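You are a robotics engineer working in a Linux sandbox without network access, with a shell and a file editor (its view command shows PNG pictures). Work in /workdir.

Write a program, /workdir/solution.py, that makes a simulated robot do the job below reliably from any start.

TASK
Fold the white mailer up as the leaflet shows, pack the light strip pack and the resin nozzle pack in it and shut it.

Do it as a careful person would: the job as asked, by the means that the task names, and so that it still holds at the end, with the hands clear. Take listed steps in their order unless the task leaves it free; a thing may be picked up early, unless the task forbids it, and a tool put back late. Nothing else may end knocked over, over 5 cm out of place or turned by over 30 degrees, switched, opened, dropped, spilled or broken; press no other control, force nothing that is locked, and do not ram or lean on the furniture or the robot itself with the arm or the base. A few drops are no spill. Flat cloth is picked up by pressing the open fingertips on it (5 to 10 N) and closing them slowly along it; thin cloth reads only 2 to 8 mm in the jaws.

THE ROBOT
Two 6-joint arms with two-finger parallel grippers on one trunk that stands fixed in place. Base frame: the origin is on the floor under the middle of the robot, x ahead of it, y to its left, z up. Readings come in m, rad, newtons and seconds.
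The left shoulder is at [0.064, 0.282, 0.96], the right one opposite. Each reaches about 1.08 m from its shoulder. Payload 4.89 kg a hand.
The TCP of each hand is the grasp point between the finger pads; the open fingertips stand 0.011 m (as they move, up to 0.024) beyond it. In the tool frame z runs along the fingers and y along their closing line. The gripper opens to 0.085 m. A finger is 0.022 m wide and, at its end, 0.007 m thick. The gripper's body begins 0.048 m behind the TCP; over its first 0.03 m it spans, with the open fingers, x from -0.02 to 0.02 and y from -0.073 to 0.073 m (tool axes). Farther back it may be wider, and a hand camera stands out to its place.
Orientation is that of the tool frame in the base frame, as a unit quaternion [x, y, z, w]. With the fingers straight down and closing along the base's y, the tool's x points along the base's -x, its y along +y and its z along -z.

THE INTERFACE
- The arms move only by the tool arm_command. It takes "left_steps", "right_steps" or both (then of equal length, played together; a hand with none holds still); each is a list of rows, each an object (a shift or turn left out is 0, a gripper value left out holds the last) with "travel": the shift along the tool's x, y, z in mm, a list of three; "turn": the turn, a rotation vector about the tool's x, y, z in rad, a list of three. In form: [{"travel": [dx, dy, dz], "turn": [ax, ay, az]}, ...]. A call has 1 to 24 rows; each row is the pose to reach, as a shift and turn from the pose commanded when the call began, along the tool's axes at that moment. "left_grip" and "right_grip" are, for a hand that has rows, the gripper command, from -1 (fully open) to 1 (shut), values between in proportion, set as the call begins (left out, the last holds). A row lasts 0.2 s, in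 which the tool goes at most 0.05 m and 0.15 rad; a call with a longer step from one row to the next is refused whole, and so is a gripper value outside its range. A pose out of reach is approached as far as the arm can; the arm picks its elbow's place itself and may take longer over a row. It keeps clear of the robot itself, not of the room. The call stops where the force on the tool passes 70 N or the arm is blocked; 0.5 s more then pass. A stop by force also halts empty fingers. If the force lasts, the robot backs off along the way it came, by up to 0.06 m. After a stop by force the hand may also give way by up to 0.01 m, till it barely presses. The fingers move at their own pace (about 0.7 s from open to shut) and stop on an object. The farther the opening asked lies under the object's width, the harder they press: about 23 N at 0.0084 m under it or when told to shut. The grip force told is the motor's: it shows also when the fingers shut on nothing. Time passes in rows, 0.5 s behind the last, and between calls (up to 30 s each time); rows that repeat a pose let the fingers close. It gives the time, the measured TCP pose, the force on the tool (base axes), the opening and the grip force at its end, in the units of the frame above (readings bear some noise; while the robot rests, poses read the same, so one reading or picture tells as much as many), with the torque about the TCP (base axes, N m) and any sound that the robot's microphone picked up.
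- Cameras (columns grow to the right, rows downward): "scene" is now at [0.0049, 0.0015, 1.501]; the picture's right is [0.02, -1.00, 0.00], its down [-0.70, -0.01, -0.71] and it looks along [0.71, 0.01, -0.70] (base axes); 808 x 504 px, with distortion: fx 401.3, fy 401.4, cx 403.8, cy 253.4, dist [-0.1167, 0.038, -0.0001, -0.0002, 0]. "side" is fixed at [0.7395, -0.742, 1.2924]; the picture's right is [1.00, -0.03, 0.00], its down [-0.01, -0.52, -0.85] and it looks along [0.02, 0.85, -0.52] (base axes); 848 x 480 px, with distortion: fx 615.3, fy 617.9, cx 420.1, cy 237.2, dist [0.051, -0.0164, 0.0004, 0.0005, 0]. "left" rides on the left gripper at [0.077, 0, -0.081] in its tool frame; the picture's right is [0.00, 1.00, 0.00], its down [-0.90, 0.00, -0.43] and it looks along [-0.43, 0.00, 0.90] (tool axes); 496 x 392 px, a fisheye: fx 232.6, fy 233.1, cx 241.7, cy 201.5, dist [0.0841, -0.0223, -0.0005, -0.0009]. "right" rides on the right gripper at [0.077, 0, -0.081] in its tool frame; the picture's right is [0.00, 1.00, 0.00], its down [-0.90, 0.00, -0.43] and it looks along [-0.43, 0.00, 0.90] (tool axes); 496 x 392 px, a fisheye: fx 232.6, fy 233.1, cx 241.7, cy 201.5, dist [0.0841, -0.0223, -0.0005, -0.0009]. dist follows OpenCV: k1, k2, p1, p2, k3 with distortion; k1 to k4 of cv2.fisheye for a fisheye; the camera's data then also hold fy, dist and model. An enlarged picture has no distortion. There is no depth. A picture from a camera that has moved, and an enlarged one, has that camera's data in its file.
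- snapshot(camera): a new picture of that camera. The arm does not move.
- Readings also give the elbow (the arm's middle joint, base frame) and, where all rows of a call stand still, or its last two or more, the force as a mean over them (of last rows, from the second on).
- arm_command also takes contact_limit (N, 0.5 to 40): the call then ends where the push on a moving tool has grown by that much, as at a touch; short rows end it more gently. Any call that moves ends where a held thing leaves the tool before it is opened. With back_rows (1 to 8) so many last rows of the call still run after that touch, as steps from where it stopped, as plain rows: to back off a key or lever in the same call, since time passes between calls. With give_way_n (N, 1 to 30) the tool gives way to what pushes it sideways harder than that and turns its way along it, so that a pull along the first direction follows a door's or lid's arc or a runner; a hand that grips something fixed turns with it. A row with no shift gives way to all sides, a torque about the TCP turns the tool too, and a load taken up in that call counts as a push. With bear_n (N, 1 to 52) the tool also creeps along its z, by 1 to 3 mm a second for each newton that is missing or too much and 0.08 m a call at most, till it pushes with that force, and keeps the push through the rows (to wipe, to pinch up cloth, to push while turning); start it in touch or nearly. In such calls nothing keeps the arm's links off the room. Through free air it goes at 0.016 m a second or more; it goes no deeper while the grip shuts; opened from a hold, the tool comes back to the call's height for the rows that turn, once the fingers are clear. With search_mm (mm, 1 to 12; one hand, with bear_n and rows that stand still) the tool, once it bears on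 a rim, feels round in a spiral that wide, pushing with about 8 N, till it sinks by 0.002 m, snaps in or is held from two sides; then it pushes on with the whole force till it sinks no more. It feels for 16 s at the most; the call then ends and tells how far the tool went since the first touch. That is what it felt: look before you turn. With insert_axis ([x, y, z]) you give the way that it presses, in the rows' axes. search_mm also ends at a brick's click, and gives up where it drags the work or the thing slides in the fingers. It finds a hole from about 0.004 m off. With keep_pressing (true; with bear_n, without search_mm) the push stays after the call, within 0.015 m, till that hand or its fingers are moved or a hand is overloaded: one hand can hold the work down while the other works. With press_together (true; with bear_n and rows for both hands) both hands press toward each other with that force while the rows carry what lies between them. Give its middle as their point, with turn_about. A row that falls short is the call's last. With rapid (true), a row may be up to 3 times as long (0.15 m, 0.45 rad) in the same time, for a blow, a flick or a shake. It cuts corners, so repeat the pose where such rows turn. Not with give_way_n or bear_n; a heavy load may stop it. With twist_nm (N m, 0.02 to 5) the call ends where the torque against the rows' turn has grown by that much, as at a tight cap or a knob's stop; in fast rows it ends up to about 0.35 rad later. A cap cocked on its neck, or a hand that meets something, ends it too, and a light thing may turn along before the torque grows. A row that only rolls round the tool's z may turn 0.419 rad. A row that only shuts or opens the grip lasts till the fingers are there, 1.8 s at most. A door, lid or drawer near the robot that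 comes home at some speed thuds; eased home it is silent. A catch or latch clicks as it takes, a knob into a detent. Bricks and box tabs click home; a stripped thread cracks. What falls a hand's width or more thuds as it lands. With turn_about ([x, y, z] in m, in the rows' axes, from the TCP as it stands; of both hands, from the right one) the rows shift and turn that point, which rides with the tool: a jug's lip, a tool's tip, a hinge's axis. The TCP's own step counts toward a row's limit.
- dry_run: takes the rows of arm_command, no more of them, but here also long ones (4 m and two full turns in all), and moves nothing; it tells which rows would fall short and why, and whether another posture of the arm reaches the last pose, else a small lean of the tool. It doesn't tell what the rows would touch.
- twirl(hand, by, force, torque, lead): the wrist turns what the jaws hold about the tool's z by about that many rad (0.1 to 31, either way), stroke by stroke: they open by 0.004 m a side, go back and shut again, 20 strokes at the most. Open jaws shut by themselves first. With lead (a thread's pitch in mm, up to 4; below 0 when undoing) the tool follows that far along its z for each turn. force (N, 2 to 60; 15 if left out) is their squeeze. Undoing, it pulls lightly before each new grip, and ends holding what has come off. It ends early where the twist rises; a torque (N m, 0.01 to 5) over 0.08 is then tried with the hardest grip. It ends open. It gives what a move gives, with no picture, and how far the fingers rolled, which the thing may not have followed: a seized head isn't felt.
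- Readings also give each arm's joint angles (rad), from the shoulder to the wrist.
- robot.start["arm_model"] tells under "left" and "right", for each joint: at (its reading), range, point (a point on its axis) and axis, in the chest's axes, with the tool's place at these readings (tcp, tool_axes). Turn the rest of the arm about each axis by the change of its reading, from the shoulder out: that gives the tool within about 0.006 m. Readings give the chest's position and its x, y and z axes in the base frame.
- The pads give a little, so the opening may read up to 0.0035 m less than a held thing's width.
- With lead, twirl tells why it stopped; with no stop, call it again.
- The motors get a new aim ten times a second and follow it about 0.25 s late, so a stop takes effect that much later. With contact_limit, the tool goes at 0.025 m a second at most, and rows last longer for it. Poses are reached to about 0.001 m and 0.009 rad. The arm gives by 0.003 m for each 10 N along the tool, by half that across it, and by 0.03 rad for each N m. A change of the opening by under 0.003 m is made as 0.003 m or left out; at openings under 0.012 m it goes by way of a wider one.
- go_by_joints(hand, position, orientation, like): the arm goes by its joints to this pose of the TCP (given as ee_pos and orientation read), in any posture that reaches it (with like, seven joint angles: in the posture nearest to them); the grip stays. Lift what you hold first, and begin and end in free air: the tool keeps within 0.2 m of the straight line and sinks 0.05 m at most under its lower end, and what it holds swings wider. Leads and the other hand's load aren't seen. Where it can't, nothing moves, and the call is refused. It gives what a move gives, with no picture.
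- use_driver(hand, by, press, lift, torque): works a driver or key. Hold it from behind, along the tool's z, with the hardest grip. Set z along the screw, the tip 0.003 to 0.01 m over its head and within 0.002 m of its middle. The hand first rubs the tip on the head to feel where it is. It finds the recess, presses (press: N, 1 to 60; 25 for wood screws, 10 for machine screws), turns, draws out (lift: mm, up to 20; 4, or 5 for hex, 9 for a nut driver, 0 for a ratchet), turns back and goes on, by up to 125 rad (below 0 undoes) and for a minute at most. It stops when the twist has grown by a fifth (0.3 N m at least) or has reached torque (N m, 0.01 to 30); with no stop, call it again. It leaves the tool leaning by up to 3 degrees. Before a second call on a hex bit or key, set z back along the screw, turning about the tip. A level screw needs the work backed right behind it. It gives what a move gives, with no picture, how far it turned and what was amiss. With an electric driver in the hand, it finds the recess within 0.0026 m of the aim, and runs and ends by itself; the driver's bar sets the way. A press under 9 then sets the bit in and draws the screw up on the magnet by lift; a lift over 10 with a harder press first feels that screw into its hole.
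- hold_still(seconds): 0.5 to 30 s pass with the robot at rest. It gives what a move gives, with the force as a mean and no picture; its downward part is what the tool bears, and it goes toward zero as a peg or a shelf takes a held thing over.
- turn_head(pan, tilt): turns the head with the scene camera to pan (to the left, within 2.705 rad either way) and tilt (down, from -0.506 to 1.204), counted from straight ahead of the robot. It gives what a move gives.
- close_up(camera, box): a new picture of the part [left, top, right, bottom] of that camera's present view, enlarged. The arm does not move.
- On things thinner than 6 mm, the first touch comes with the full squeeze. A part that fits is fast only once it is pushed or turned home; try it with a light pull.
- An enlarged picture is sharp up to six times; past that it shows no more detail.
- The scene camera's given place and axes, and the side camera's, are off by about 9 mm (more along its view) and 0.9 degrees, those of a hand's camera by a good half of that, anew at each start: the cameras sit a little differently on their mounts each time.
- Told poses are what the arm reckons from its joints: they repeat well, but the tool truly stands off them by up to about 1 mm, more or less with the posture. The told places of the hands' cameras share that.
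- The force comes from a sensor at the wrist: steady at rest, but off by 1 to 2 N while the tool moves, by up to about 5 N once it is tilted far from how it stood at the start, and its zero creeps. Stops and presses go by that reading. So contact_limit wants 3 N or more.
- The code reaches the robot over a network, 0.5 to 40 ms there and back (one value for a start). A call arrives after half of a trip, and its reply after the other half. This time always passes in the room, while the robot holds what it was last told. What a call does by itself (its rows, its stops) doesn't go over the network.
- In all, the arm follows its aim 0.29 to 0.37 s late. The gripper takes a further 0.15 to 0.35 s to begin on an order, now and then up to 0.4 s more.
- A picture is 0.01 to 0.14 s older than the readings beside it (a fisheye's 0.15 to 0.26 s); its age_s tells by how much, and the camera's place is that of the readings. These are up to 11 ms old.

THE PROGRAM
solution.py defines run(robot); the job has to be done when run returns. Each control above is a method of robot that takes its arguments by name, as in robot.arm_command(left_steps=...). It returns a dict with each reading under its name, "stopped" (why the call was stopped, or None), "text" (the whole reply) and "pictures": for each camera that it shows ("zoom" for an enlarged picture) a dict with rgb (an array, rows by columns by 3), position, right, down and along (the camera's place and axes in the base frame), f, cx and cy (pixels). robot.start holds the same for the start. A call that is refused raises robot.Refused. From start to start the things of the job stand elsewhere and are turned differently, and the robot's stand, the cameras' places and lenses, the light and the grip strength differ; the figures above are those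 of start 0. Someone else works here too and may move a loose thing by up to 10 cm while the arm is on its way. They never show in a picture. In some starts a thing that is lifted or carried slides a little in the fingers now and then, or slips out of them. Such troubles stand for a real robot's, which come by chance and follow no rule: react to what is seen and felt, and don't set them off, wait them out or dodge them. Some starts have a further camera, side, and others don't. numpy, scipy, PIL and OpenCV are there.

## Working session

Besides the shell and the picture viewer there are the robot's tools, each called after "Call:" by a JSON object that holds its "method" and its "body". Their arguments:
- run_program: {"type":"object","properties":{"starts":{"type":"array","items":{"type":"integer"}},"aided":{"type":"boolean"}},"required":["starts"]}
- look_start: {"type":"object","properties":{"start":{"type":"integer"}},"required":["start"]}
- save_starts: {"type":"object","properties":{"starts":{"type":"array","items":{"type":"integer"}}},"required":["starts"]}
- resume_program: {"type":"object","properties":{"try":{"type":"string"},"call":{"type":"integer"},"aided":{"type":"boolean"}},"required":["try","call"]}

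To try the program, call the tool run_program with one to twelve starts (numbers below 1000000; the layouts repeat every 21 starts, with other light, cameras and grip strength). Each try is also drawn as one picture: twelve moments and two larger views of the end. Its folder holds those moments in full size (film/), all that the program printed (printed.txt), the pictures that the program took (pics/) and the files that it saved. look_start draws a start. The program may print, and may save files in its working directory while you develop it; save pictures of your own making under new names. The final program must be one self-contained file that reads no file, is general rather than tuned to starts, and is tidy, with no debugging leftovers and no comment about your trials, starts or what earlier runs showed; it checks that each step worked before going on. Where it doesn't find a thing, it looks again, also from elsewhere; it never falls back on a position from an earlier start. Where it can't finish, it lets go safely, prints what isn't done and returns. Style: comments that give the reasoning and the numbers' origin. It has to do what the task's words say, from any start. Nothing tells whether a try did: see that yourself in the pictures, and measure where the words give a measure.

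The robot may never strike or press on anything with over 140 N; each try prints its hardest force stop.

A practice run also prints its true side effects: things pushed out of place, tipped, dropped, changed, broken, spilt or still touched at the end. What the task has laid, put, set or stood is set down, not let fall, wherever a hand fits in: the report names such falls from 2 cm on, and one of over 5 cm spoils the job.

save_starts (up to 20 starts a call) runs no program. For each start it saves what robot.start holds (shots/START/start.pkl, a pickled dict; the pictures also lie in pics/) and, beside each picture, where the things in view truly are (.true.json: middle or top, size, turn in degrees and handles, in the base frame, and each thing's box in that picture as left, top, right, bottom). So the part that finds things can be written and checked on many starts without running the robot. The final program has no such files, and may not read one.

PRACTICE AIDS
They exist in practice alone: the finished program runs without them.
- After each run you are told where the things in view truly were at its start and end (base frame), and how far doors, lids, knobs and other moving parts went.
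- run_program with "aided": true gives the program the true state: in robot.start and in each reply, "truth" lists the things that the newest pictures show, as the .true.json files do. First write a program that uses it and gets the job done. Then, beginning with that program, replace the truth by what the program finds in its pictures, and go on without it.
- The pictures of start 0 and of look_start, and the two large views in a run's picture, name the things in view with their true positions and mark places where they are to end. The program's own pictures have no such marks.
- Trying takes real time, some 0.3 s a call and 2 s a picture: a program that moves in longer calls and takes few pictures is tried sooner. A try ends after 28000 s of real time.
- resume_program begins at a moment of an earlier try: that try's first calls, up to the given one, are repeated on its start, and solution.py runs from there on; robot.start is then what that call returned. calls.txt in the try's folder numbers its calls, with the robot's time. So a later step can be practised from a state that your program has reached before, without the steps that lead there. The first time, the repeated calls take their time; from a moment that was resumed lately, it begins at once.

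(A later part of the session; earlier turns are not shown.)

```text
truly, at the start (base frame, m): white mailer middle [0.736, 0.091, 0.731], turned -92.0 degrees; light strip pack middle [0.675, -0.221, 0.738], turned 55.0 degrees; white mailer inside top [0.74, 0.091, 0.733], turned -92.0 degrees; resin nozzle pack middle [0.89, -0.333, 0.738], turned 32.0 degrees; white mailer left inner wall middle [0.743, 0.274, 0.733], turned to 0.0 degrees (shut 90.0, open 0.0); white mailer left wall top middle [0.742, 0.242, 0.733], turned to 0.0 degrees (shut 90.0, open 0.0); white mailer left front ear middle [0.658, 0.203, 0.731], turned to -0.0 degrees (shut 90.0, open 0.0); white mailer left outer wall middle [0.741, 0.209, 0.732], turned to 1.1 degrees (shut 90.0, open 0.0); white mailer left back ear middle [0.822, 0.196, 0.731], turned to 0.0 degrees (shut 90.0, open 0.0); white mailer front wall middle [0.653, 0.094, 0.731], turned to -0.0 degrees (shut 90.0, open 0.0); duster middle [0.836, 0.465, 0.746], its own corners [[0.791, 0.57, 0.733], [0.886, 0.509, 0.733], [0.779, 0.371, 0.733], [0.861, 0.462, 0.747]], 27% lying open; white mailer back wall middle [0.82, 0.088, 0.731], turned to -0.0 degrees (shut 90.0, open 0.0); white mailer left lid wing middle [0.906, 0.183, 0.731], turned to 0.0 degrees (shut 90.0, open 0.0); white mailer lid middle [0.901, 0.085, 0.731], turned to -0.0 degrees (shut 90.0, open 0.0); white mailer right front ear middle [0.65, -0.015, 0.732], turned to 0.0 degrees (shut 90.0, open 0.0); white mailer right inner wall middle [0.729, -0.092, 0.732], turned to 0.0 degrees (shut 90.0, open 0.0)
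truly, at the end (base frame, m): white mailer middle [0.665, 0.044, 0.731], turned -88.0 degrees; light strip pack middle [0.667, -0.003, 0.741], turned 1.0 degrees; white mailer inside top [0.669, 0.044, 0.733], turned -88.0 degrees; resin nozzle pack middle [0.664, 0.062, 0.741], turned 3.0 degrees; water bottle middle [0.36, -0.7, 0.976], turned 180.0 degrees; blue polish bottle middle [0.67, 0.725, 0.767], turned -90.0 degrees; rinsing glass middle [0.36, -0.84, 0.938], turned 180.0 degrees; white paint jar middle [0.48, -0.71, 0.69], turned -105.0 degrees; paint drawer middle [0.32, -0.757, 0.698], slid to 0.0 (shut 0.0, open 0.33); duster middle [0.836, 0.465, 0.746], its own corners [[0.791, 0.57, 0.733], [0.886, 0.509, 0.733], [0.779, 0.371, 0.733], [0.861, 0.462, 0.747]], 27% lying open
truly, parts that move: white mailer left inner wall turns from 90 (shut) to 0 (open) degrees: 0 at the start, 0 to 118.7 on the way, 91.3 at the end; white mailer left wall top turns from 90 (shut) to 0 (open) degrees: 0 at the start, -0.3 to 89.4 on the way, 88 at the end; white mailer left front ear turns from 90 (shut) to 0 (open) degrees: -0 at the start, -14.4 to 148.8 on the way, 89.5 at the end; white mailer left outer wall turns from 90 (shut) to 0 (open) degrees: 1.1 at the start, -0 to 92.2 on the way, 89.5 at the end; white mailer left back ear turns from 90 (shut) to 0 (open) degrees: 0 at the start, -17.2 to 146.3 on the way, 89.5 at the end; white mailer front wall turns from 90 (shut) to 0 (open) degrees: -0 at the start, -0 to 141.7 on the way, 89.4 at the end; white mailer back wall turns from 90 (shut) to 0 (open) degrees: -0 at the start, -0 to 143.8 on the way, 91 at the end; white mailer left lid wing turns from 90 (shut) to 0 (open) degrees: 0 at the start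, 0 to 151.4 on the way, 90.3 at the end
The mailer is folded, packed and shut.

start 347: the program ran to its end; ended at 1286 s after 585 calls; force stops 0; side effects: none; picture: runs/107_start347/film.png
truly, at the start (base frame, m): white mailer middle [0.86, 0.031, 0.731], turned 114.0 degrees; light strip pack middle [0.78, -0.272, 0.738], turned 107.0 degrees; white mailer inside top [0.856, 0.03, 0.733], turned 114.0 degrees; resin nozzle pack middle [0.993, -0.312, 0.738], turned 27.0 degrees; white mailer right lid wing middle [0.668, 0.052, 0.731], turned to 0.0 degrees (shut 90.0, open 0.0); white mailer right back ear middle [0.74, 0.096, 0.731], turned to 0.0 degrees (shut 90.0, open 0.0); white mailer tuck flap middle [0.638, -0.07, 0.731], turned to -0.0 degrees (shut 90.0, open 0.0); white mailer right inner wall middle [0.784, 0.198, 0.731], turned to 0.0 degrees (shut 90.0, open 0.0); white mailer right wall top middle [0.797, 0.169, 0.731], turned to 0.0 degrees (shut 90.0, open 0.0); white mailer left lid wing middle [0.749, -0.127, 0.731], turned to 0.0 degrees (shut 90.0, open 0.0); white mailer right outer wall middle [0.811, 0.139, 0.731], turned to -0.0 degrees (shut 90.0, open 0.0); white mailer lid middle [0.709, -0.037, 0.731], turned to -0.0 degrees (shut 90.0, open 0.0); white mailer back wall middle [0.784, -0.003, 0.731], turned to -0.0 degrees (shut 90.0, open 0.0); white mailer right front ear middle [0.89, 0.164, 0.731], turned to -0.0 degrees (shut 90.0, open 0.0); white mailer left back ear middle [0.83, -0.102, 0.731], turned to 0.0 degrees (shut 90.0, open 0.0); water bottle middle [0.46, -0.7, 0.976], turned 180.0 degrees
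truly, at the end (base frame, m): white mailer middle [0.764, 0.048, 0.731], turned -90.0 degrees; light strip pack middle [0.766, 0.001, 0.741], turned 180.0 degrees; white mailer inside top [0.768, 0.048, 0.733], turned -90.0 degrees; resin nozzle pack middle [0.766, 0.068, 0.741], turned 0.0 degrees; water bottle middle [0.46, -0.7, 0.976], turned 180.0 degrees; water bottle cap middle [0.46, -0.7, 1.051], turned 180.0 degrees; rinsing glass middle [0.46, -0.84, 0.938], turned 180.0 degrees; white paint jar middle [0.58, -0.71, 0.69], turned -105.0 degrees; paint drawer middle [0.42, -0.757, 0.698], slid to 0.0 (shut 0.0, open 0.33); blue polish bottle middle [0.77, 0.725, 0.767], turned -90.0 degrees
truly, parts that move: white mailer right lid wing turns from 90 (shut) to 0 (open) degrees: 0 at the start, 0 to 156.2 on the way, 93.3 at the end; white mailer right back ear turns from 90 (shut) to 0 (open) degrees: 0 at the start, -16.1 to 146.4 on the way, 89.5 at the end; white mailer tuck flap turns from 90 (shut) to 0 (open) degrees: -0 at the start, -0 to 113.2 on the way, 88 at the end; white mailer right inner wall turns from 90 (shut) to 0 (open) degrees: 0 at the start, 0 to 109.6 on the way, 87.7 at the end; white mailer right wall top turns from 90 (shut) to 0 (open) degrees: 0 at the start, -0.2 to 99.4 on the way, 91.6 at the end; white mailer left lid wing turns from 90 (shut) to 0 (open) degrees: 0 at the start, 0 to 152.8 on the way, 90.9 at the end; white mailer right outer wall turns from 90 (shut) to 0 (open) degrees: -0 at the start, -0 to 90.5 on the way, 89.5 at the end; white mailer lid turns from 90 (shut) to 0 (open) degrees: -0 at the start, -27.1 to 91.5 on the way, 91.5 at the end
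While trying to pack the resin nozzle pack: a hand was stopped (stopped in row 10 (right hand): the held thing left the tool; the commanded pose is now the measured one).
The mailer is folded, packed and shut.

start 356: the program ran to its end; ended at 1582 s after 654 calls; force stops 1, the hardest at 70 N; side effects: none; picture: runs/107_start356/film.png
truly, at the start (base frame, m): white mailer middle [0.562, 0.62, 0.731], turned 3.0 degrees; light strip pack middle [0.7, 0.292, 0.738], turned -156.0 degrees; white mailer inside top [0.562, 0.624, 0.733], turned 3.0 degrees; resin nozzle pack middle [0.764, 0.414, 0.738], turned -177.0 degrees; water bottle middle [0.75, -0.17, 0.976], turned -135.0 degrees; water bottle cap middle [0.75, -0.17, 1.051], turned -135.0 degrees; white mailer left lid wing middle [0.456, 0.78, 0.731], turned to 0.0 degrees (shut 90.0, open 0.0); white mailer left back ear middle [0.45, 0.696, 0.731], turned to 0.0 degrees (shut 90.0, open 0.0); white mailer left inner wall middle [0.38, 0.61, 0.731], turned to 0.0 degrees (shut 90.0, open 0.0); duster middle [0.262, 0.991, 0.746], its own corners [[0.156, 1.033, 0.733], [0.266, 1.058, 0.733], [0.288, 0.884, 0.733], [0.282, 1.006, 0.747]], 27% lying open; white mailer left wall top middle [0.412, 0.612, 0.731], turned to 0.0 degrees (shut 90.0, open 0.0); white mailer left outer wall middle [0.445, 0.614, 0.731], turned to -0.0 degrees (shut 90.0, open 0.0); white mailer lid middle [0.554, 0.785, 0.731], turned to -0.0 degrees (shut 90.0, open 0.0); white mailer tuck flap middle [0.55, 0.863, 0.731], turned to -0.0 degrees (shut 90.0, open 0.0); white mailer back wall middle [0.558, 0.703, 0.731], turned to -0.0 degrees (shut 90.0, open 0.0); rinsing glass middle [0.849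, -0.269, 0.938], turned -135.0 degrees
truly, at the end (base frame, m): white mailer middle [0.648, 0.403, 0.731], turned -75.0 degrees; light strip pack middle [0.632, 0.447, 0.741], turned -165.0 degrees; white mailer inside top [0.651, 0.404, 0.733], turned -75.0 degrees; resin nozzle pack middle [0.653, 0.383, 0.741], turned -165.0 degrees; water bottle middle [0.75, -0.17, 0.976], turned -135.0 degrees; water bottle cap middle [0.75, -0.17, 1.051], turned -135.0 degrees; blue polish bottle middle [-0.039, 1.057, 0.767], turned -45.0 degrees; yellow paint jar middle [0.7, -0.233, 0.69], turned -60.0 degrees; rinsing glass middle [0.849, -0.269, 0.938], turned -135.0 degrees; paint drawer middle [0.761, -0.238, 0.698], slid to 0.0 (shut 0.0, open 0.33); duster middle [0.262, 0.991, 0.746], its own corners [[0.156, 1.033, 0.733], [0.266, 1.058, 0.733], [0.288, 0.884, 0.733], [0.282, 1.006, 0.747]], 27% lying open
truly, parts that move: white mailer left lid wing turns from 90 (shut) to 0 (open) degrees: 0 at the start, 0 to 150.7 on the way, 89.9 at the end; white mailer left back ear turns from 90 (shut) to 0 (open) degrees: 0 at the start, -18 to 146.4 on the way, 89.5 at the end; white mailer left inner wall turns from 90 (shut) to 0 (open) degrees: 0 at the start, 0 to 109 on the way, 89.2 at the end; white mailer left wall top turns from 90 (shut) to 0 (open) degrees: 0 at the start, -0.1 to 99.4 on the way, 90.1 at the end; white mailer left outer wall turns from 90 (shut) to 0 (open) degrees: -0 at the start, -0 to 90.4 on the way, 89.5 at the end; white mailer lid turns from 90 (shut) to 0 (open) degrees: -0 at the start, -25.9 to 91.5 on the way, 91.5 at the end; white mailer tuck flap turns from 90 (shut) to 0 (open) degrees: -0 at the start, -0 to 108.6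 on the way, 88 at the end; white mailer back wall turns from 90 (shut) to 0 (open) degrees: -0 at the start, -0 to 144.1 on the way, 91 at the end
While trying to lay the blank at the table's edge: the light strip pack is not where it was.
While trying to fold the front and back walls: a hand was stopped (stopped in row 7 (left hand): the force on the tool passed its limit at 70 N (the readings are from after the stop); the commanded pose is now the measured one).
The mailer is folded, packed and shut.
```

```bash
cd /workdir; cat src/b_vision.py
```

```text
# ------------------------------------------------------------------------------------------------
# The mailer's shape: measured on enlarged pictures of the flat blank, scaled by its known size.
# u runs to the right, v from the base's middle toward the lid; creases lie in the card's mid-plane.

def panel_table():
    """Each panel's parent, a point on its crease, the crease's axis and its outline when flat."""
    def both_halves(half):
        return half + [(-u, v) for u, v in reversed(half)]

    panels = {
        "base": (None, 54 * V, -U, both_halves([(88.2, -54), (88.2, 54)])),
        "front": ("base", -54 * V, -U, both_halves([(84.8, -113.2), (84.8, -54)])),
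        "back": ("base", 54 * V, U, both_halves([(84.8, 54), (84.8, 113.2)])),
        "lid": ("back", 113.2 * V, U, both_halves([(77.1, 113.2), (77.1, 217.5)])),
        "tuck": ("lid", 217.5 * V, U, both_halves([(72.2, 217.5), (72.2, 250), (66.3, 264.4), (52, 270.3)])),
    }
    ear = [(84.8, 57.2), (130.3, 57.3), (134.2, 61.3), (134.2, 94.7), (109.3, 109), (84.8, 111.6)]
    wing = [(77.1, 114.5), (88.7, 118), (100.6, 125.8), (114.5, 141.6), (126.5, 160), (126.5, 193.2), (77.1, 210.3)]
    for side, hand in HAND.items():
        for name, parent, outline in (
                ("front ear", "front", [(u, -v) for u, v in ear]), ("back ear", "back", ear), ("wing", "lid", wing),
                ("wall", "base", [(88.2, -54), (93, -55.4), (147.1, -55.4), (147.1, 55.4), (93, 55.4), (88.2, 54)]),
                ("top", f"{hand} wall", [(147.1, -51.5), (154.1, -51.5), (154.1, 51.5), (147.1, 51.5)]),
                ("inner", f"{hand} top", [(154.1, -51.5), (210.1, -48.2), (210.1, 48.2), (154.1, 51.5)])):
            panels[f"{hand} {name}"] = (parent, side * outline[0][0] * U, -side * V,
                                        [(side * u, v) for u, v in outline])
    return panels


def sides_of(outline):
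    """Start, end and outward normal of each side of a convex outline."""
    start = np.array(outline, float)
    end = np.roll(start, -1, axis=0)
    normal = (end - start) @ [[0, -1], [1, 0]]
    normal *= (np.sign(((start - start.mean(0)) * normal).sum(1)) / np.linalg.norm(normal, axis=1))[:, None]
    return start, end, normal


PANELS = panel_table()
SIDES = [sides_of(panel[3]) for panel in PANELS.values()]


def within(index, points):
    start, _, normal = SIDES[index]
    return (points[:, :2] @ normal.T < (start * normal).sum(1)).all(1)


def edge_table():
    """Points 4 mm apart along all outlines: panel, place, outward normal and whether the card is cut there."""
    outlines = [(index, 1, sides) for index, sides in enumerate(SIDES)]
    for u in (-81.2, 81.2):
        for v in (-28, 28):
            slot = [(u - 2.25, v - 11.3), (u + 2.25, v - 11.3), (u + 2.25, v + 11.3), (u - 2.25, v + 11.3)]
            outlines.append((0, -1, sides_of(slot)))
    rows = []
    for index, sense, sides in outlines:
        for start, end, normal in zip(*sides):
            count = max(1, int(np.linalg.norm(end - start) / 4))
            rows += [(index, sense, *(start + (end - start) * (k + 0.5) / count), 0, *(sense * normal), 0)
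                     for k in range(count)]
    rows = np.array(rows)
    point, outward, slot = rows[:, 2:5], rows[:, 5:8], rows[:, 1] < 0
    crease = np.any([within(index, point + outward) for index in range(len(SIDES))], axis=0)
    return rows[:, 0].astype(int), point, outward, slot | ~crease, slot


EDGE_PANEL, EDGE_POINT, EDGE_OUTWARD, EDGE_CUT, EDGE_SLOT = edge_table()


def carried_by(crease):
    """Which edge points move when this crease is folded."""
    names = [crease]
    for name, panel in PANELS.items():
        if panel[0] in names:
            names.append(name)
    return np.isin(EDGE_PANEL, [list(PANELS).index(name) for name in names])


class Mailer:
    """The mailer as it stands: the frame of its base, and the degrees by which each crease is folded."""

    def __init__(self, frame, angles):
        placed = {None: (frame.axes, frame.point(Z * CARD / 2))}
        for name, (parent, pivot, axis, _) in PANELS.items():
            axes, origin = placed[parent]
            fold = turn(axis, angles.get(name, 0))
            placed[name] = axes @ fold, origin + axes @ (pivot - fold @ pivot)
        self.axes, self.origins = (np.array([placed[name][k] for name in PANELS]) for k in (0, 1))

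    def outlines(self):
        return [origin + sides[0] @ axes[:, :2].T for origin, axes, sides in zip(self.origins, self.axes, SIDES)]

    def edge_points(self, face):
        """The edge points on the inner (face = 1) or outer (-1) face of the card."""
        flat = EDGE_POINT + np.outer(face, Z) * CARD / 2
        return self.origins[EDGE_PANEL] + np.einsum("nij,nj->ni", self.axes[EDGE_PANEL], flat)

    def first_hit(self, eye, points):
        """How far the sight line through each point runs till it meets card, as a share of the way there."""
        nearest = np.full(len(points), np.inf)
        for index, (origin, axes) in enumerate(zip(self.origins, self.axes)):
            start, way = (eye - origin) @ axes, (points - eye) @ axes
            share = -start[2] / (way[:, 2] + 1e-9)
            # A point that lies buried in this panel is hidden as well.
            share[(np.abs(start[2] + way[:, 2]) < 1) & within(index, start + way)] = 0.998
            nearest = np.where(within(index, start + share[:, None] * way), np.minimum(nearest, share), nearest)
        return nearest

    def edges(self, camera):
        """Where the picture has to step from white card to something darker, and in which direction.

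        That is so against the background, and also against other card where the brown cut shows.
        """
        normal = self.axes[EDGE_PANEL, :, 2]
        outward = np.einsum("nij,nj->ni", self.axes[EDGE_PANEL], EDGE_OUTWARD)
        sight = camera.position - self.edge_points(0 * EDGE_PANEL)
        sight /= np.linalg.norm(sight, axis=1)[:, None]
        face = np.sign((normal * sight).sum(1))
        points = self.edge_points(face)
        cut_shows = EDGE_CUT & ((outward * sight).sum(1) > 0.3)
        along = np.cross(normal, outward)
        across = np.cross(along, sight)
        across *= np.sign((across * (outward - normal * (face * cut_shows)[:, None])).sum(1))[:, None]
        end_on = np.linalg.norm(across, axis=1) < 0.3
        in_view = self.first_hit(camera.position, points) > 0.999
        against_room = np.isinf(self.first_hit(camera.position, points + 3 * across))
        pixels = camera.project(points)
        tangent = camera.project(points + along) - pixels
        step = tangent @ [[0, -1], [1, 0]] / np.linalg.norm(tangent, axis=1)[:, None]
        step *= np.sign(((camera.project(points + across) - pixels) * step).sum(1))[:, None]
        shown = in_view & ~end_on & (cut_shows | against_room | EDGE_SLOT) & camera.shows(pixels)
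        return shown, face, pixels, step


# ------------------------------------------------------------------------------------------------
# Seeing

class Camera:
    """A picture and its camera. `error` corrects the mount: three turns (degrees), three shifts (mm)."""

    def __init__(self, picture, error):
        self.picture = picture
        axes = np.column_stack([picture["right"], picture["down"], picture["along"]])
        self.position = 1000 * np.array(picture["position"]) + axes @ error[3:]
        self.axes = axes @ Rotation.from_rotvec(np.radians(error[:3])).as_matrix()

    def project(self, points):
        x, y, z = np.moveaxis((points - self.position) @ self.axes, -1, 0)
        picture, k = self.picture, self.picture.get("dist", np.zeros(4))
        radius = np.hypot(x, y) + 1e-9
        if picture.get("model") == "fisheye":
            angle = np.arctan2(radius, z)
            scale = angle * np.polyval([k[3], k[2], k[1], k[0], 1], angle ** 2) / radius
        else:
            z = np.maximum(z, 1)
            scale = np.polyval([k[1], k[0], 1], (radius / z) ** 2) / z
        return np.stack([picture["cx"] + picture["f"] * x * scale,
                         picture["cy"] + picture.get("fy", picture["f"]) * y * scale], axis=-1)

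    def shows(self, pixels):
        inside = ((pixels > 5) & (pixels < np.array(self.picture["rgb"].shape[1::-1]) - 6)).all(-1)
        if "hands" in self.picture:
            inside &= sample(self.picture["hands"], np.atleast_3d(pixels.T).T).reshape(inside.shape) == 0
        return inside

    def whiteness(self, pixels):
        """The weakest colour channel: high on white card, low on the table and on all that is coloured."""
        if "white" not in self.picture:
            self.picture["white"] = cv2.GaussianBlur(self.picture["rgb"].min(2).astype("f4"), (0, 0), 0.6)
        return sample(self.picture["white"], pixels)

    def drop_to(self, height, points):
        """Where the sight lines through these points meet a level plane."""
        way = points - self.position
        return self.position + way * ((height - self.position[2]) / way[..., 2:])


def sample(image, pixels):
    return cv2.remap(image, pixels.astype("f4"), None, cv2.INTER_LINEAR, borderMode=cv2.BORDER_REPLICATE)


def paint_block(camera, image, pose, x, y, z, colour):
    """Paints over what a block hides that spans these ranges of a tool's axes."""
    corners = np.array([(a, b, c) for a in x for b in y for c in z])
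    hull = cv2.convexHull(camera.project(pose[0] + corners @ pose[1].T).clip(-3000, 3000).astype("i4"))
    cv2.fillConvexPoly(image, hull, colour)


def plan_grid(low, high, height, cell):
    x, y = np.meshgrid(np.arange(low[0], high[0], cell), np.arange(low[1], high[1], cell), indexing="ij")
    return np.stack([x, y, np.full(x.shape, height)], axis=-1)


def find_steps(camera, pixels, step, reach):
    """The offset (pixels) of the best step from bright to dark across each edge, and its strength (0 to 1)."""
    offsets = np.arange(-reach - 1.5, reach + 1.6, 0.5)
    line = pixels[:, None] + offsets[:, None] * step[:, None]
    # Averaging along the edge evens out the flutes that show in the cut.
    profile = sum(camera.whiteness(line + k * step[:, None, ::-1] * [1, -1]) for k in (-1.5, 0, 1.5)) / 3
    fall = profile[:, :-4] - profile[:, 4:]
    offsets = offsets[2:-2]
    best = 1 + (fall * (1 - 0.4 * (offsets / offsets[-1]) ** 2))[:, 1:-1].argmax(1)
    before, peak, after = (fall[np.arange(len(fall)), best + k] for k in (-1, 0, 1))
    offset = offsets[best] + np.clip(0.25 * (after - before) / np.maximum(2 * peak - before - after, 1e-3), -0.5, 0.5)
    white = np.percentile(camera.picture["white"], 97)
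    return offset, np.clip(peak / (0.12 * white) - 0.5, 0, 1)


def agreement(camera, mailer, part=True, reach=2):
    """How many of the expected edges are in the picture, and how many were expected."""
    shown, _, pixels, step = mailer.edges(camera)
    shown &= part
    return (find_steps(camera, pixels[shown], step[shown], reach)[1].sum(), shown.sum()) if shown.any() else (0, 0)


def fit(scenes, start, spread, reaches):
    """Adjusts parameters till the edges fit. `scenes` turns them into (camera, mailer) pairs.

    `spread` is how far each may be off at the outset; the search narrows through `reaches` (pixels).
    """
    start, spread = np.array(start, float), np.array(spread, float)
    shift = np.zeros(len(start))
    for reach in reaches:
        slopes, misses, strengths = [], [], []
        nudged = [scenes(start + spread * (shift + 0.01 * row)) for row in np.eye(len(start))]
        for k, (camera, mailer) in enumerate(scenes(start + spread * shift)):
            shown, face, pixels, step = mailer.edges(camera)
            if shown.any():
                offset, strength = find_steps(camera, pixels[shown], step[shown], reach)
                moved = np.array([pairs[k][0].project(pairs[k][1].edge_points(face)) for pairs in nudged]) - pixels
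                slopes.append((moved * step).sum(-1).T[shown] / 0.01)
                misses.append(offset)
                strengths.append(strength)
        if not slopes:
            break
        slope, miss, strength = map(np.concatenate, (slopes, misses, strengths))
        change = np.zeros(len(start))
        for scale in np.geomspace(reach, max(0.6, reach / 6), 6):
            # Fingers and shadows make false edges: what does not agree with the rest loses its weight.
            weighted = slope.T * strength / (1 + ((miss - slope @ change) / scale) ** 2) ** 2 / scale ** 2
            change = np.linalg.solve(weighted @ slope + np.eye(len(start)), weighted @ miss - shift)
        shift += change
    return start + spread * shift


def search_mailer(camera, near, angles, radius, yaws, cell=3):
    """Tries the mailer's silhouette at all places within `radius` of a frame, at each yaw."""
    half = 150
    corner = near.origin[:2] - radius - half * cell
    grid = plan_grid(corner, 2 * near.origin[:2] - corner, near.origin[2], cell)
    pixels = camera.project(grid)
    plan = camera.whiteness(pixels)
    plan[~camera.shows(pixels)] = np.median(plan)
    best = -np.inf, near
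    for yaw in yaws:
        shape = np.zeros((2 * half, 2 * half), "u1")
        for outline in Mailer(Frame(near.origin, yaw), angles).outlines():
            cells = (camera.drop_to(near.origin[2], outline) - near.origin)[:, 1::-1] / cell + half
            cv2.fillConvexPoly(shape, np.round(cells).astype("i4"), 1)
        outside = cv2.dilate(shape, np.ones((13, 13), "u1")) - shape
        inside = shape - cv2.erode(shape, np.ones((13, 13), "u1"))
        contrast = cv2.matchTemplate(plan, (inside / inside.sum() - outside / outside.sum()).astype("f4"), cv2.TM_CCORR)
        if contrast.max() > best[0]:
            row, column = np.unravel_index(contrast.argmax(), contrast.shape)
            best = contrast.max(), Frame(grid[row + half, column + half], yaw)
    return best[1]


def spot_blank(camera, height):
    """The place in the head's view that looks most like the flat blank."""
    centre = camera.drop_to(height, camera.position + camera.axes[:, 2])
    return search_mailer(camera, Frame(centre, 0), {}, 420, range(0, 360, 5))


def first_fit(picture, near, error):
    """Fits the flat blank's place together with the head camera's mount, which alone scales it by up to 3 %.

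    Returns the share of the edges that fit, the place and the mount's error.
    """
    def scene(x):
        return Camera(picture, x[3:]), Mailer(Frame([*x[:2], near.origin[2]], x[2]), {})

    x = fit(lambda x: [scene(x)], [*near.origin[:2], near.yaw, *error], [25, 25, 4] + [0.9] * 3 + [12] * 3,
            (24, 20, 14, 8, 5, 3, 2))
    found, expected = agreement(*scene(x))
    return found / max(expected, 60), Frame([*x[:2], near.origin[2]], x[2]), x[3:]


def table_grey(camera, blank):
    """The table's colour in this camera, taken 15 mm outside the flat blank's edges."""
    points = blank.edge_points(0 * EDGE_PANEL) + 15 * EDGE_OUTWARD @ blank.axes[0].T
    pixels = camera.project(points)
    bare = np.isinf(blank.first_hit(camera.position, points)) & camera.shows(pixels)
    return np.median(sample(camera.picture["rgb"], pixels[None, bare])[0], axis=0) + 1.0


def table_turn(camera, centre):
    """The degrees by which the table about this point is turned in the base frame.

    Its edges and the mat's all run the same way: summed along that way, the steps in the picture stand
    out most. The white leaflets stand askew, and are left out.
    """
    grid = plan_grid((-350, -500), (500, 500), 0, 3)
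    white = camera.picture["rgb"].min(2)
    white = cv2.dilate((white > 0.8 * np.percentile(white, 99)).astype("u1"), np.ones((7, 7), "u1"))

    def score(yaw):
        pixels = camera.project(Frame(centre, yaw).point(grid))
        light, seen = np.log(camera.whiteness(pixels) + 10), camera.shows(pixels) & (sample(white, pixels) == 0)
        return ((np.clip(light[2:] - light[:-2], -0.15, 0.15) * (seen[2:] & seen[:-2])).sum(1) ** 2).sum()

    rough = max(np.degrees(np.arctan2(centre[1], centre[0])) + np.arange(-35, 35), key=score)
    return max(rough + np.arange(-1, 1, 0.1), key=score)


class Table(Frame):
    """The room to work in: the table's front and right edges, the mat's edge and the leaflet's foot.

    They are given in the base frame turned square to the table: x across its front edge, y along it.
    """

    def __init__(self, head, hand, box):
        def plan_view(camera):
            """What this camera sees of the grid beside the blank, and in which colours against the table's."""
            covered = np.zeros(camera.picture["rgb"].shape[:2], "u1")
            for outline in blank.outlines():
                cv2.fillConvexPoly(covered, np.round(camera.project(outline)).astype("i4"), 1)
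            pixels = camera.project(self.point(grid))
            seen = camera.shows(pixels) & (sample(cv2.dilate(covered, np.ones((9, 9), "u1")), pixels) == 0)
            colours = cv2.GaussianBlur(sample(camera.picture["rgb"], pixels).astype("f4") + 1, (5, 1), 0)
            return seen, *np.moveaxis(np.log(colours / table_grey(camera, blank)), 2, 0)

        super().__init__(box.origin * Z, table_turn(head, box.origin))
        blank, near = Mailer(box, {}), self.local(box.origin)
        grid = plan_grid(near[:2] - [330, 750], near[:2] + 450, 0, 1.5)
        x, y, self.left = grid[:, 0, 0], grid[0, :, 1], grid[0, -1, 1]

        # An upper arm may hide the purple mat's edge from the head, but not from the hand.
        for camera in (hand, head):
            seen, red, green, blue = plan_view(camera)
            purple = (seen & (blue - green > 0.25) & (red > green) & (blue > -0.7)).sum(0) > 60
            self.left = y[purple].min(initial=self.left)
        band = (y < self.left - 15) & (y > self.left - 500)

        # The top is lighter than the table's front face: coming toward the robot, that is the first long step.
        plain = seen & (np.abs(blue - red) < 0.3)
        light = (red + green + blue) / 3
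        step = np.clip(light[4:] - light[:-4], 0, 0.4) * (plain[4:] & plain[:-4])
        votes = step[:, band].mean(1) * (x[2:-2] < near[0] + 60)
        if votes.max() < 0.04:
            raise Trouble("the table's front edge is not in view")
        last = np.flatnonzero(votes > 0.6 * votes.max())[-1]
        self.front = x[max(last - 5, 0) + votes[max(last - 5, 0):last + 1].argmax() + 2]

        # To the right of the blank, the table ends at the first change of tint that runs along all of it.
        tint = (blue - red)[np.abs(x - self.front - 180) < 160]
        votes = np.abs(np.median(tint[:, 8:] - tint[:, :-8], axis=0)) * (y[4:-4] < near[1] - 260)
        self.right = y[np.flatnonzero(votes >= min(0.07, votes.max()))[-1] + 2]

        white = (seen & (light > 0.45))[:, band].mean(1) > 0.22
        self.back = x[white & (x > self.front + 300)].min(initial=x[-1])
        self.corners = self.point(list(product((self.front, self.back), (self.left, self.right), [0])))

    def place(self, x, y, swing=0):
        """A frame on the table whose v axis points away from the front edge, or `swing` degrees left of that."""
        return Frame(self.point((x, y, 0)), self.yaw - 90 + swing)

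    def inside(self, points):
        """How far these points lie inside the free part of the table's top."""
        x, y, _ = np.atleast_2d(self.local(points)).T
        return np.min([x - self.front, self.back - x, y - self.right, self.left - y])

    def headroom(self, balls):
        """How far an arm's balls keep from the table, the leaflets, what stands to the right, and the robot's stand."""
        x, y, z = np.moveaxis(self.local(balls), -1, 0)
        # A counter, 135 mm higher than the table, begins 185 mm to its right; bottles stand well back on it.
        gaps = [np.maximum(self.front - x, z), np.maximum(self.back - x, z - 300) - 10,
                np.maximum(y - self.right + 185, z - 135) - 45, np.maximum(y - self.right + 270, z - 330) - 10,
                np.maximum(balls[..., 0] - 160, balls[..., 2] - 800)]
        return (np.min(gaps, axis=0) - LINKS).min()


# The packs are cartons of 84 x 48 x 17 mm.
PACK = np.array([(u, v, z) for u in (-24, 24) for v in (-42, 42) for z in (0, 17)], float)
PACK_RIM = np.array([(u, v, 0) for u in (-24, 24) for v in (-42, 0, 42)], float)
PACKS = ("light strip pack", "resin nozzle pack")
# The range of hue (degrees) and the least saturation: blue print, orange print and yellow cloth.
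COLOURS = {"light strip pack": (200, 232, 0.28), "resin nozzle pack": (10, 34, 0.36), "duster": (38, 62, 0.4)}


def coloured(camera, name, grey):
    """Which pixels have this thing's colour, once the light's cast is taken out with the table's grey."""
    balanced = cv2.GaussianBlur(camera.picture["rgb"] * (grey.mean() / grey), (0, 0), 0.7).astype("f4")
    hue, saturation, value = cv2.split(cv2.cvtColor(balanced, cv2.COLOR_RGB2HSV))
    low, high, least = COLOURS[name]
    return ((hue > low) & (hue < high) & (saturation > least) & (value > 0.3 * grey.mean())).astype("u1")


def find_packs(camera, name, grey, height):
    """Frames (v along the pack) that fit patches of the pack's colour, each with its misfit in mm."""
    mm_per_pixel = 0.9 * (height - camera.position[2]) / camera.axes[2, 2] / camera.picture["f"]
    # The white label splits the colour in two; 22 mm of closing joins the halves.
    join = np.ones((int(22 / mm_per_pixel) | 1,) * 2, "u1")
    colour = cv2.morphologyEx(coloured(camera, name, grey), cv2.MORPH_OPEN, np.ones((3, 3), "u1"))
    count, labels = cv2.connectedComponents(cv2.morphologyEx(colour, cv2.MORPH_CLOSE, join))
    directions = np.column_stack(cos_sin(np.arange(0, 360, 7.5)))
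    found = []
    for label in range(1, count):
        pixels = np.argwhere(labels == label)[:, ::-1]
        if not 1200 < len(pixels) * mm_per_pixel ** 2 < 9000:
            continue
        extent = (pixels @ directions.T).max(0) + 0.5

        def misfit(place):
            corners = camera.project(Frame([*place[:2], height], place[2]).point(PACK))
            return ((corners @ directions.T).max(0) - extent) * mm_per_pixel

        picture = camera.picture
        sight = camera.axes @ np.r_[pixels.mean(0) - [picture["cx"], picture["cy"]], picture["f"]]
        middle = camera.drop_to(height + 8, camera.position + sight)
        best = min((least_squares(misfit, [*middle[:2], yaw], loss="soft_l1") for yaw in (0, 45, 90, 135)),
                   key=lambda result: result.cost)
        found.append((np.sqrt(np.mean(best.fun ** 2)), Frame([*best.x[:2], height], best.x[2])))
    return sorted(found, key=lambda pair: pair[0])


class Eyes:
    """Takes the pictures, and keeps what is known of how the cameras sit on their mounts."""

    def __init__(self, hands):
        self.hands = hands
        self.errors = {name: np.zeros(6) for name in ("scene", *HAND.values())}
        self.greys = {}
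        self.wide = None

    def shot(self, name):
        picture = self.hands.robot.snapshot(camera=name)["pictures"][name]
        picture["rgb"] = np.array(picture["rgb"], order="C")
        if name != "scene":
            return Camera(picture, self.errors[name])
        self.wide = picture
        return self.past_arms(picture)

    def zoom(self, points):
        """An enlarged scene picture of these points."""
        pixels = Camera(self.wide, self.errors["scene"]).project(points)
        size = np.array(self.wide["rgb"].shape[1::-1])
        # 14 pixels of margin are 35 mm on the table; enlarging past six times shows nothing more.
        half = size / 2 * np.clip(((np.ptp(pixels, axis=0) + 28) / size).max(), 1 / 6, 1)
        middle = np.clip((pixels.min(0) + pixels.max(0)) / 2, half, size - half)
        box = [int(edge) for edge in np.r_[middle - half, middle + half]]
        return self.past_arms(self.hands.robot.close_up(camera="scene", box=box)["pictures"]["zoom"])

    def past_arms(self, picture):
        """The scene camera with this picture, and the parts of it marked that the arms hide."""
        camera = Camera(picture, self.errors["scene"])
        picture["hands"] = np.zeros(picture["rgb"].shape[:2], "u1")
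        circle = np.column_stack(cos_sin(np.arange(0, 360, 30)))
        for side in HAND:
            pose, span = self.hands.pose(side), self.hands.opening(side) / 2 + 13
            # Fingers, linkage, body and hand camera are taken as blocks.
            for x, y, z in (((-12, 12), span, (24, -20)), ((-22, 22), 70, (-20, -100)),
                            ((-55, 42), 42, (-90, -190)), ((60, 100), 16, (-80, -118))):
                paint_block(camera, picture["hands"], pose, x, (-y, y), z, 255)
            for centre, radius in zip(arm_shape(side, [pose]).links[0], LINKS + 10):
                # A ball hides what its outline, seen from the camera, encloses.
                sight = unit(centre - camera.position)
                across = unit(np.cross(sight, Z))
                ring = centre + radius * circle @ [across, np.cross(sight, across)]
                if sight @ camera.axes[:, 2] > 0.55:
                    cv2.fillConvexPoly(picture["hands"], camera.project(ring).astype("i4"), 255)
        return camera


def track(camera, box, folds, creases):
    """Fits the mailer's place and folds, beginning with the last ones. `creases` may have moved far.

    Returns the share of the expected edges that the picture bears out, the place and the folds.
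    """
    def refine(box, folds, names, spread, reaches):
        def state(x):
            return Frame([*x[:2], box.origin[2]], x[2]), {**folds, **dict(zip(names, x[3:]))}

        start = [*box.origin[:2], box.yaw, *(folds[name] for name in names)]
        return state(fit(lambda x: [(camera, Mailer(*state(x)))], start, spread + [1.5] * len(names), reaches))

    box, folds = refine(box, folds, [], [6, 6, 3], (16, 12, 8, 4))
    for crease in creases:
        def score(angle):
            found, expected = agreement(camera, Mailer(box, {**folds, crease: angle}), carried_by(crease), 3)
            # Without clear evidence, as behind a hand, the crease stays where it was expected.
            return found - 0.4 * expected - np.interp(abs(angle - folds[crease]), (0, 10, 25, 170), (0, 0.3, 5, 8))

        folds = {**folds, crease: max(np.arange(-40, 131, 2.0), key=score)}
    box, folds = refine(box, folds, list(folds), [2, 2, 1], (8, 6, 4, 3, 2))
    found, expected = agreement(camera, Mailer(box, folds))
    return found / max(expected, 60), box, folds
```

```bash
cd /workdir && sed -n 153,420p src/c_bench.py
```

```text
        hands = self.hands
        hands.aim = {side: hands.pose(side) for side in HAND}
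        if self.has_pack():
            with suppress(Trouble):
                (u, v, _), axes = self.here(self.lead)
                if not self.flat() and np.hypot(u, v) < 170:
                    # From over the box, the pack goes back to the table beside it.
                    self.carry(*[(np.array(point), axes) for point in ((u, v, 110), (235, v, 110), (235, v, 55))])
                self.set_down()
        hands.carrying = False
        # The hand that holds the card down goes last, or the other would push the mailer away.
        for side in sorted(HAND, key=lambda side: hands.force(side)[2]):
            with suppress(Trouble):
                self.open_jaws(side, min(hands.opening(side) + 16, 85))
                point, axes = self.here(side)
                if point[2] < 240:
                    point = point - 70 * axes[:, 2]
                    self.go(side, (point, axes), (np.r_[point[:2], max(point[2], 200)], axes), step=20)
        with suppress(Trouble):
            self.park(*HAND)
            hands.wait(0.5)
        hands.aim = {side: hands.pose(side) for side in HAND}

    # ---- looking

    def look(self, *creases):
        """Finds the mailer anew, and the angles of the creases named and of those bent since the last look."""
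        creases = [crease for crease in self.folds if crease in creases or crease in self.unsure]
        # Taken end for end, the flat blank still fits 70 % of its edges; a wrong place of the box fits 40 %.
        enough = 0.8 if self.flat() else 0.68
        box, results = self.box, []
        for reach, swing in ((0, 0), (150, 45), (200, 180)):
            if reach:
                yaws = self.box.yaw + np.arange(-swing, swing, 5)
                box = search_mailer(self.eyes.shot("scene"), self.box, self.folds, reach, yaws)
            camera = self.eyes.zoom(np.vstack(Mailer(box, self.folds).outlines()))
            if not reach and agreement(camera, Mailer(box, self.folds))[1] < 60:
                # An elbow is in the way. The hands go on by feel, and the next look makes up for this one.
                note('  hidden #%d' % self.hands.robot.n, agreement(camera, Mailer(box, self.folds)), truth_text(self, box))  #dev
                return
            results.append(track(camera, box, self.folds, creases))
            if results[-1][0] < 0.8 and 5 < self.folds["back"] < 50:
                # Half creased, the blank may have tipped over on its lid, with the base in the air.
                results.append(track(camera, box, {**self.folds, "base": self.folds["back"]}, creases))
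            # With its lid down the box looks much the same from behind, so a half turn needs clear evidence.
            share, found, folds = max(results, key=lambda it: it[0] - 0.1 * (abs(wrap(it[1].yaw - self.box.yaw)) > 135))
            self.seen(camera, creases, found, folds, share)  #dev
            if share > enough:
                break
        # A weaker fit counts only as the best of all three searches.
        if share < enough - 0.18:
            raise Trouble("the mailer is not to be seen")
        self.box, self.folds, self.unsure = found, {crease: folds[crease] for crease in self.folds}, set()

    def survey(self):
        """A look with both hands out of the way, unless the last one was such a look and nothing has moved since."""
        self.park(*HAND)
        if self.surveyed is not self.hands.reply:
            self.look()
            self.surveyed = self.hands.reply

    def check_place(self, *creases, mm=10):
        """Looks, and gives up the present move if the mailer is not where that move was planned for."""
        before = self.box
        self.look(*creases)
        if not self.box.near(before, mm, mm / 2):
            raise Trouble("the mailer has been moved")

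    def expect(self, folds):
        """Notes where creases should come to rest. The next look measures them."""
        self.folds.update(folds)
        self.unsure.update(folds)

    def flat(self):
        return self.folds["front"] < 20 and self.folds["back"] < 8

    def find_blank(self):
        """A first, rough place for the blank: where the head looks, or beside it."""
        pan, tilt = self.hands.reply["head pan, tilt"]
        for aside in (0, 0.4, -0.4):
            if aside:
                self.hands.robot.turn_head(pan=pan + aside, tilt=tilt)
            box = spot_blank(self.eyes.shot("scene"), TABLE_HEIGHT)
            picture = self.eyes.zoom(np.vstack(Mailer(box, {}).outlines())).picture
            share, box, error = first_fit(picture, box, self.eyes.errors["scene"])
            if share > 0.78:
                self.box, self.eyes.errors["scene"] = box, error
                return
        raise Trouble("the flat mailer is not to be seen")

    def calibrate(self):
        """Fits the blank's place and both cameras' mounts to three views of the hand's camera and one of the head's.

        The hand's views lie far apart and are turned against each other, so that an error of
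        its mount shows as a disagreement between them, not as a shift of the blank. Returns the last of them.
        """
        side, name = self.lead, HAND[self.lead]
        over = self.facing(side, self.box.point(BLANK_MIDDLE))
        first = self.eyes.zoom(np.vstack(Mailer(self.box, {}).outlines()))
        pictures = []
        for place, axes in (((100, -50, 170), attitude(out=15, back=-15, spin=80)),
                            ((-70, -50, 180), attitude(back=-15, spin=-80)), ((0, -90, 170), attitude(back=-15))):
            self.travel(side, self.box.local_pose(over.pose((np.array(place), axes), side), side), 85, 0)
            self.go(side, still=1)
            pictures.append(self.eyes.shot(name).picture)
        self.park(side)
        self.look()
        share, before, _ = track(first, self.box, {}, [])
        if share < 0.6 or not self.box.near(before, 3, 1):
            raise Trouble("the mailer has been moved")
        rough = search_mailer(Camera(pictures[-1], self.eyes.errors[name]), self.box, {}, 45,
                              self.box.yaw + np.arange(-4, 5, 2), cell=2)
        # The cameras alone tell the table's height to 4 mm, a touch to 1 mm.
        rough.origin[2], doubt = (self.felt_height, 0.3) if self.felt_height else (rough.origin[2], 15)
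        scene_error = self.eyes.errors["scene"] + np.r_[0, 0, 0, (rough.origin - self.box.origin) @ first.axes]

        def scenes(x):
            cameras = [Camera(picture, x[4:10]) for picture in pictures] + [Camera(first.picture, x[10:])]
            return list(product(cameras, [Mailer(Frame(x[:3], x[3]), {})]))

        spread = [10, 10, doubt, 3] + [0.5] * 3 + [4] * 3 + [0.9] * 3 + [12] * 3
        x = fit(scenes, np.r_[rough.origin, rough.yaw, self.eyes.errors[name], scene_error], spread,
                (14, 14, 8, 5, 3, 2, 2))
        self.calibrated(pictures, first, x, scenes)  #dev
        if any(found < 0.5 * expected for found, expected in (agreement(*pair) for pair in scenes(x))):
            raise Trouble("the cameras do not agree on the blank's place")
        self.box = Frame(x[:3], x[3])
        self.eyes.errors.update({name: x[4:10], "scene": x[10:]})
        if not self.eyes.greys:
            self.eyes.greys = {name: table_grey(*scenes(x)[2]), "scene": table_grey(*scenes(x)[3])}
        return scenes(x)[2][0]

    # ---- choosing where to work

    def arm_room(self, frame, stages):
        """The least room (mm) that the arms have in these stages of work, with the mailer in this frame."""
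        room = []
        for side, poses, hold in stages:
            arms = [arm_shape(side, [frame.pose(pose, side) for pose in poses])]
            if hold:
                arms.append(arm_shape(-side, [frame.pose(held(hold, 20), -side)]))
                room.append(between_arms(*arms))
            room += [min(self.table.headroom(arm.links), *arm.stretch, *arm.limits) for arm in arms]
        return min(room)

    def station(self, ways, skew=None, carried=()):
        """Shifts the mailer till there is room for one of these ways (lists of stages), and tells for which.

        With `skew`, it has to lie at the table's edge, square to within so many degrees.
        The table has to be under its middle, under each hold and under the points `carried`.
        """
        table = self.table

        def rooms(frame):
            off_mat = table.left - 4 - table.local(frame.point(lying))[:, 1].max()
            for way in ways:
                pressed = [np.multiply(hold.point, (-side, 1, 0)) for side, _, hold in way if hold]
                room = min(off_mat, 5 * (table.inside(frame.point([-7 * V, *pressed, *carried])) - 10))
                yield room if room < 0 else min(room, self.arm_room(frame, way))

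        def best_place():
            """Of the places with 20 mm of room, the squarest and nearest to edge and mat; else the roomiest."""
            aheads, swings = ([0], [0]) if skew else (range(0, 101, 20), range(-75, 76, 15))
            grid = product(aheads, range(-135, 400, 15), swings)
            best = 0, None
            for ahead, aside, swing in sorted(grid, key=lambda row: np.abs(row) @ (0.5, 1, 4)):
                frame = table.place(table.front + EDGE + ahead, table.left - 238 - aside, swing)
                best = max(best, (max(rooms(frame)), frame), key=lambda pair: pair[0])
                if best[0] > 20:
                    break
            if best[1] is None:
                raise Trouble("there is no place on the table where both arms can do this")
            note('  goal', (table.local(best[1].origin) - [table.front, table.left, 0])[:2], round(best[1].yaw - table.yaw + 90), np.array(list(rooms(best[1]))))  #dev
            return best[1]

        goal = None
        for _ in range(12):
            planned = self.box
            self.survey()
            lying = np.vstack(Mailer(Frame(0 * Z, 0), self.folds).outlines())
            lying = lying[lying[:, 2] < 10]
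            room = np.array(list(rooms(self.box)))
            at_edge = self.box.near(table.place(table.front + EDGE, table.local(self.box.origin)[1]), 3.5, skew or 0)
            if room.max() > 0 and (at_edge or not skew):
                note('  station', (table.local(self.box.origin) - [table.front, table.left, 0])[:2], '%.1f' % wrap(self.box.yaw - table.yaw + 90), room)  #dev
                return np.minimum(room, 8).argmax()
            if goal is None:
                goal, planned = best_place(), self.box
            # Even on a short way the card lags up to 6 mm and 2 degrees behind the hand: the next move allows for it.
            self.shift(Frame(goal.origin + np.clip(planned.origin - self.box.origin, -6, 6),
                             goal.yaw + np.clip(wrap(planned.yaw - self.box.yaw), -2, 2)))
        raise Trouble("the mailer does not follow the hand")

    # ---- shifting the mailer

    def shift(self, goal):
        """One move toward this place, or of a pack that is in the way."""
        if self.folds["back"] > 60:
            yaw = self.box.yaw
            ends = [np.r_[frame.point(-54 * V), yaw + wrap(frame.yaw - yaw)] for frame in (self.box, goal)]
            if not self.clear_packs([frame_at(row, -54 * V) for row in np.linspace(*ends, 20)]):
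                self.slide(goal)
            return
        ways = self.ways_to(goal)
        if self.clear_packs([frame_at(row, self.grip_point()) for row in np.vstack(ways)]):
            return
        # How far a wide turn came out has to be seen before the mailer goes near the edge.
        self.drag(np.vstack(ways[:2] if abs(wrap(goal.yaw - self.box.yaw)) > 10 else ways))

    def handiest(self, stages, frames):
        """The first of these stages for which the arm has room in all the frames, else the least cramped."""
        return max(stages, key=lambda stage: min(20, *(self.arm_room(frame, [stage]) for frame in frames)))

    def slide(self, goal):
        """The standing front wall is a handle: pinched by its middle, the box goes just where the hand goes."""
        c, s = cos_sin(self.folds["front"])
        grips = [Stage(side, [tips_at((0, -54 - height * c, 1.4 + height * s),
                                      attitude(back=self.folds["front"] - 90, spin=90) @ turn(V, lean))
                              for height in (30, 95)], None)
                 for lean in (0, 27, -27) for side in (self.lead, -self.lead)]
        side, (grip, above), _ = self.handiest(grips, (self.box, goal))
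        self.approach(side, above, 30, 120)
        self.feel_to(side, grip, 8)
        self.pinch(side, "front wall")
        self.box = goal
        self.go(side, grip, step=12, still=2)
        self.go(side, opening=30, still=4)
        self.go(side, above, shifted(above, (120, 0, 50)), step=25)
        self.park(side)

    def grip_point(self):
        return BLANK_MIDDLE if self.flat() else BASE_HOLD.point[1] * V

    def ways_to(self, goal):
        """Three ways, as rows of x, y, z (of the grip point) and yaw: to where it can turn, the turn, and the rest.

        On the spot, the table holds the wide card against turning better than two fingertips turn it.
        Once the card slides, little of that friction is left: so it is turned while it goes in circles.
        """
        def line(a, b):
            return np.linspace(a, b, 2 + int(np.linalg.norm((b - a)[:2]) / 20))

        table, swing = self.table, wrap(goal.yaw - self.box.yaw)
        start = np.r_[self.box.point(self.grip_point()), self.box.yaw]
        end = goal.point(self.grip_point())
        pivot = start.copy()
        if self.flat() and (abs(swing) > 10 or abs(goal.local(start[:3])[0]) > 30):
            # Here the blank is off the mat, the table carries it all round, and the leaflet's foot is out of its way.
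            point = table.point((min(table.front + 185, table.back - 280), table.local(end)[1], 0))
            beyond = max(np.linalg.norm(from_shoulder(self.lead, point)) - 905, 0)
            pivot[:3] = point - 1.2 * beyond * table.axes[:, 0]
        circles = int(np.ceil((abs(swing) - 0.7) / 12))
        turning = [pivot]
        for t in np.linspace(0, 1, 12 * circles + 1)[1:]:
            c, s = cos_sin(135 + 360 * circles * t)
            turning.append(pivot + np.r_[table.axes @ (14 + 20 * c, -14 + 20 * s, 0), swing * t])
        return line(start, pivot), np.array(turning), line(turning[-1], np.r_[end, turning[-1][3]])

    def drag(self, way):
        """Slides the mailer under two fingertips: rubber grips the card better than the card grips the table."""
        # The wrist has room for 84 degrees of the card's turn, half on each side of straight ahead.
        way = way[np.abs(way[:, 3] - way[0, 3]) <= 84]
        # The pads creep: the card follows by 94 % of the way and two thirds of the turn. The arm gives by 2 mm.
        hand_way = way[0] + (way - way[0]) * [1.06, 1.06, 1, 1.5]
        hand_way[-1, :2] += 2 * unit(way[-1, :2] - way[-2, :2])
        frames = [frame_at(row, self.grip_point()) for row in hand_way]

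        def hold(side):
```

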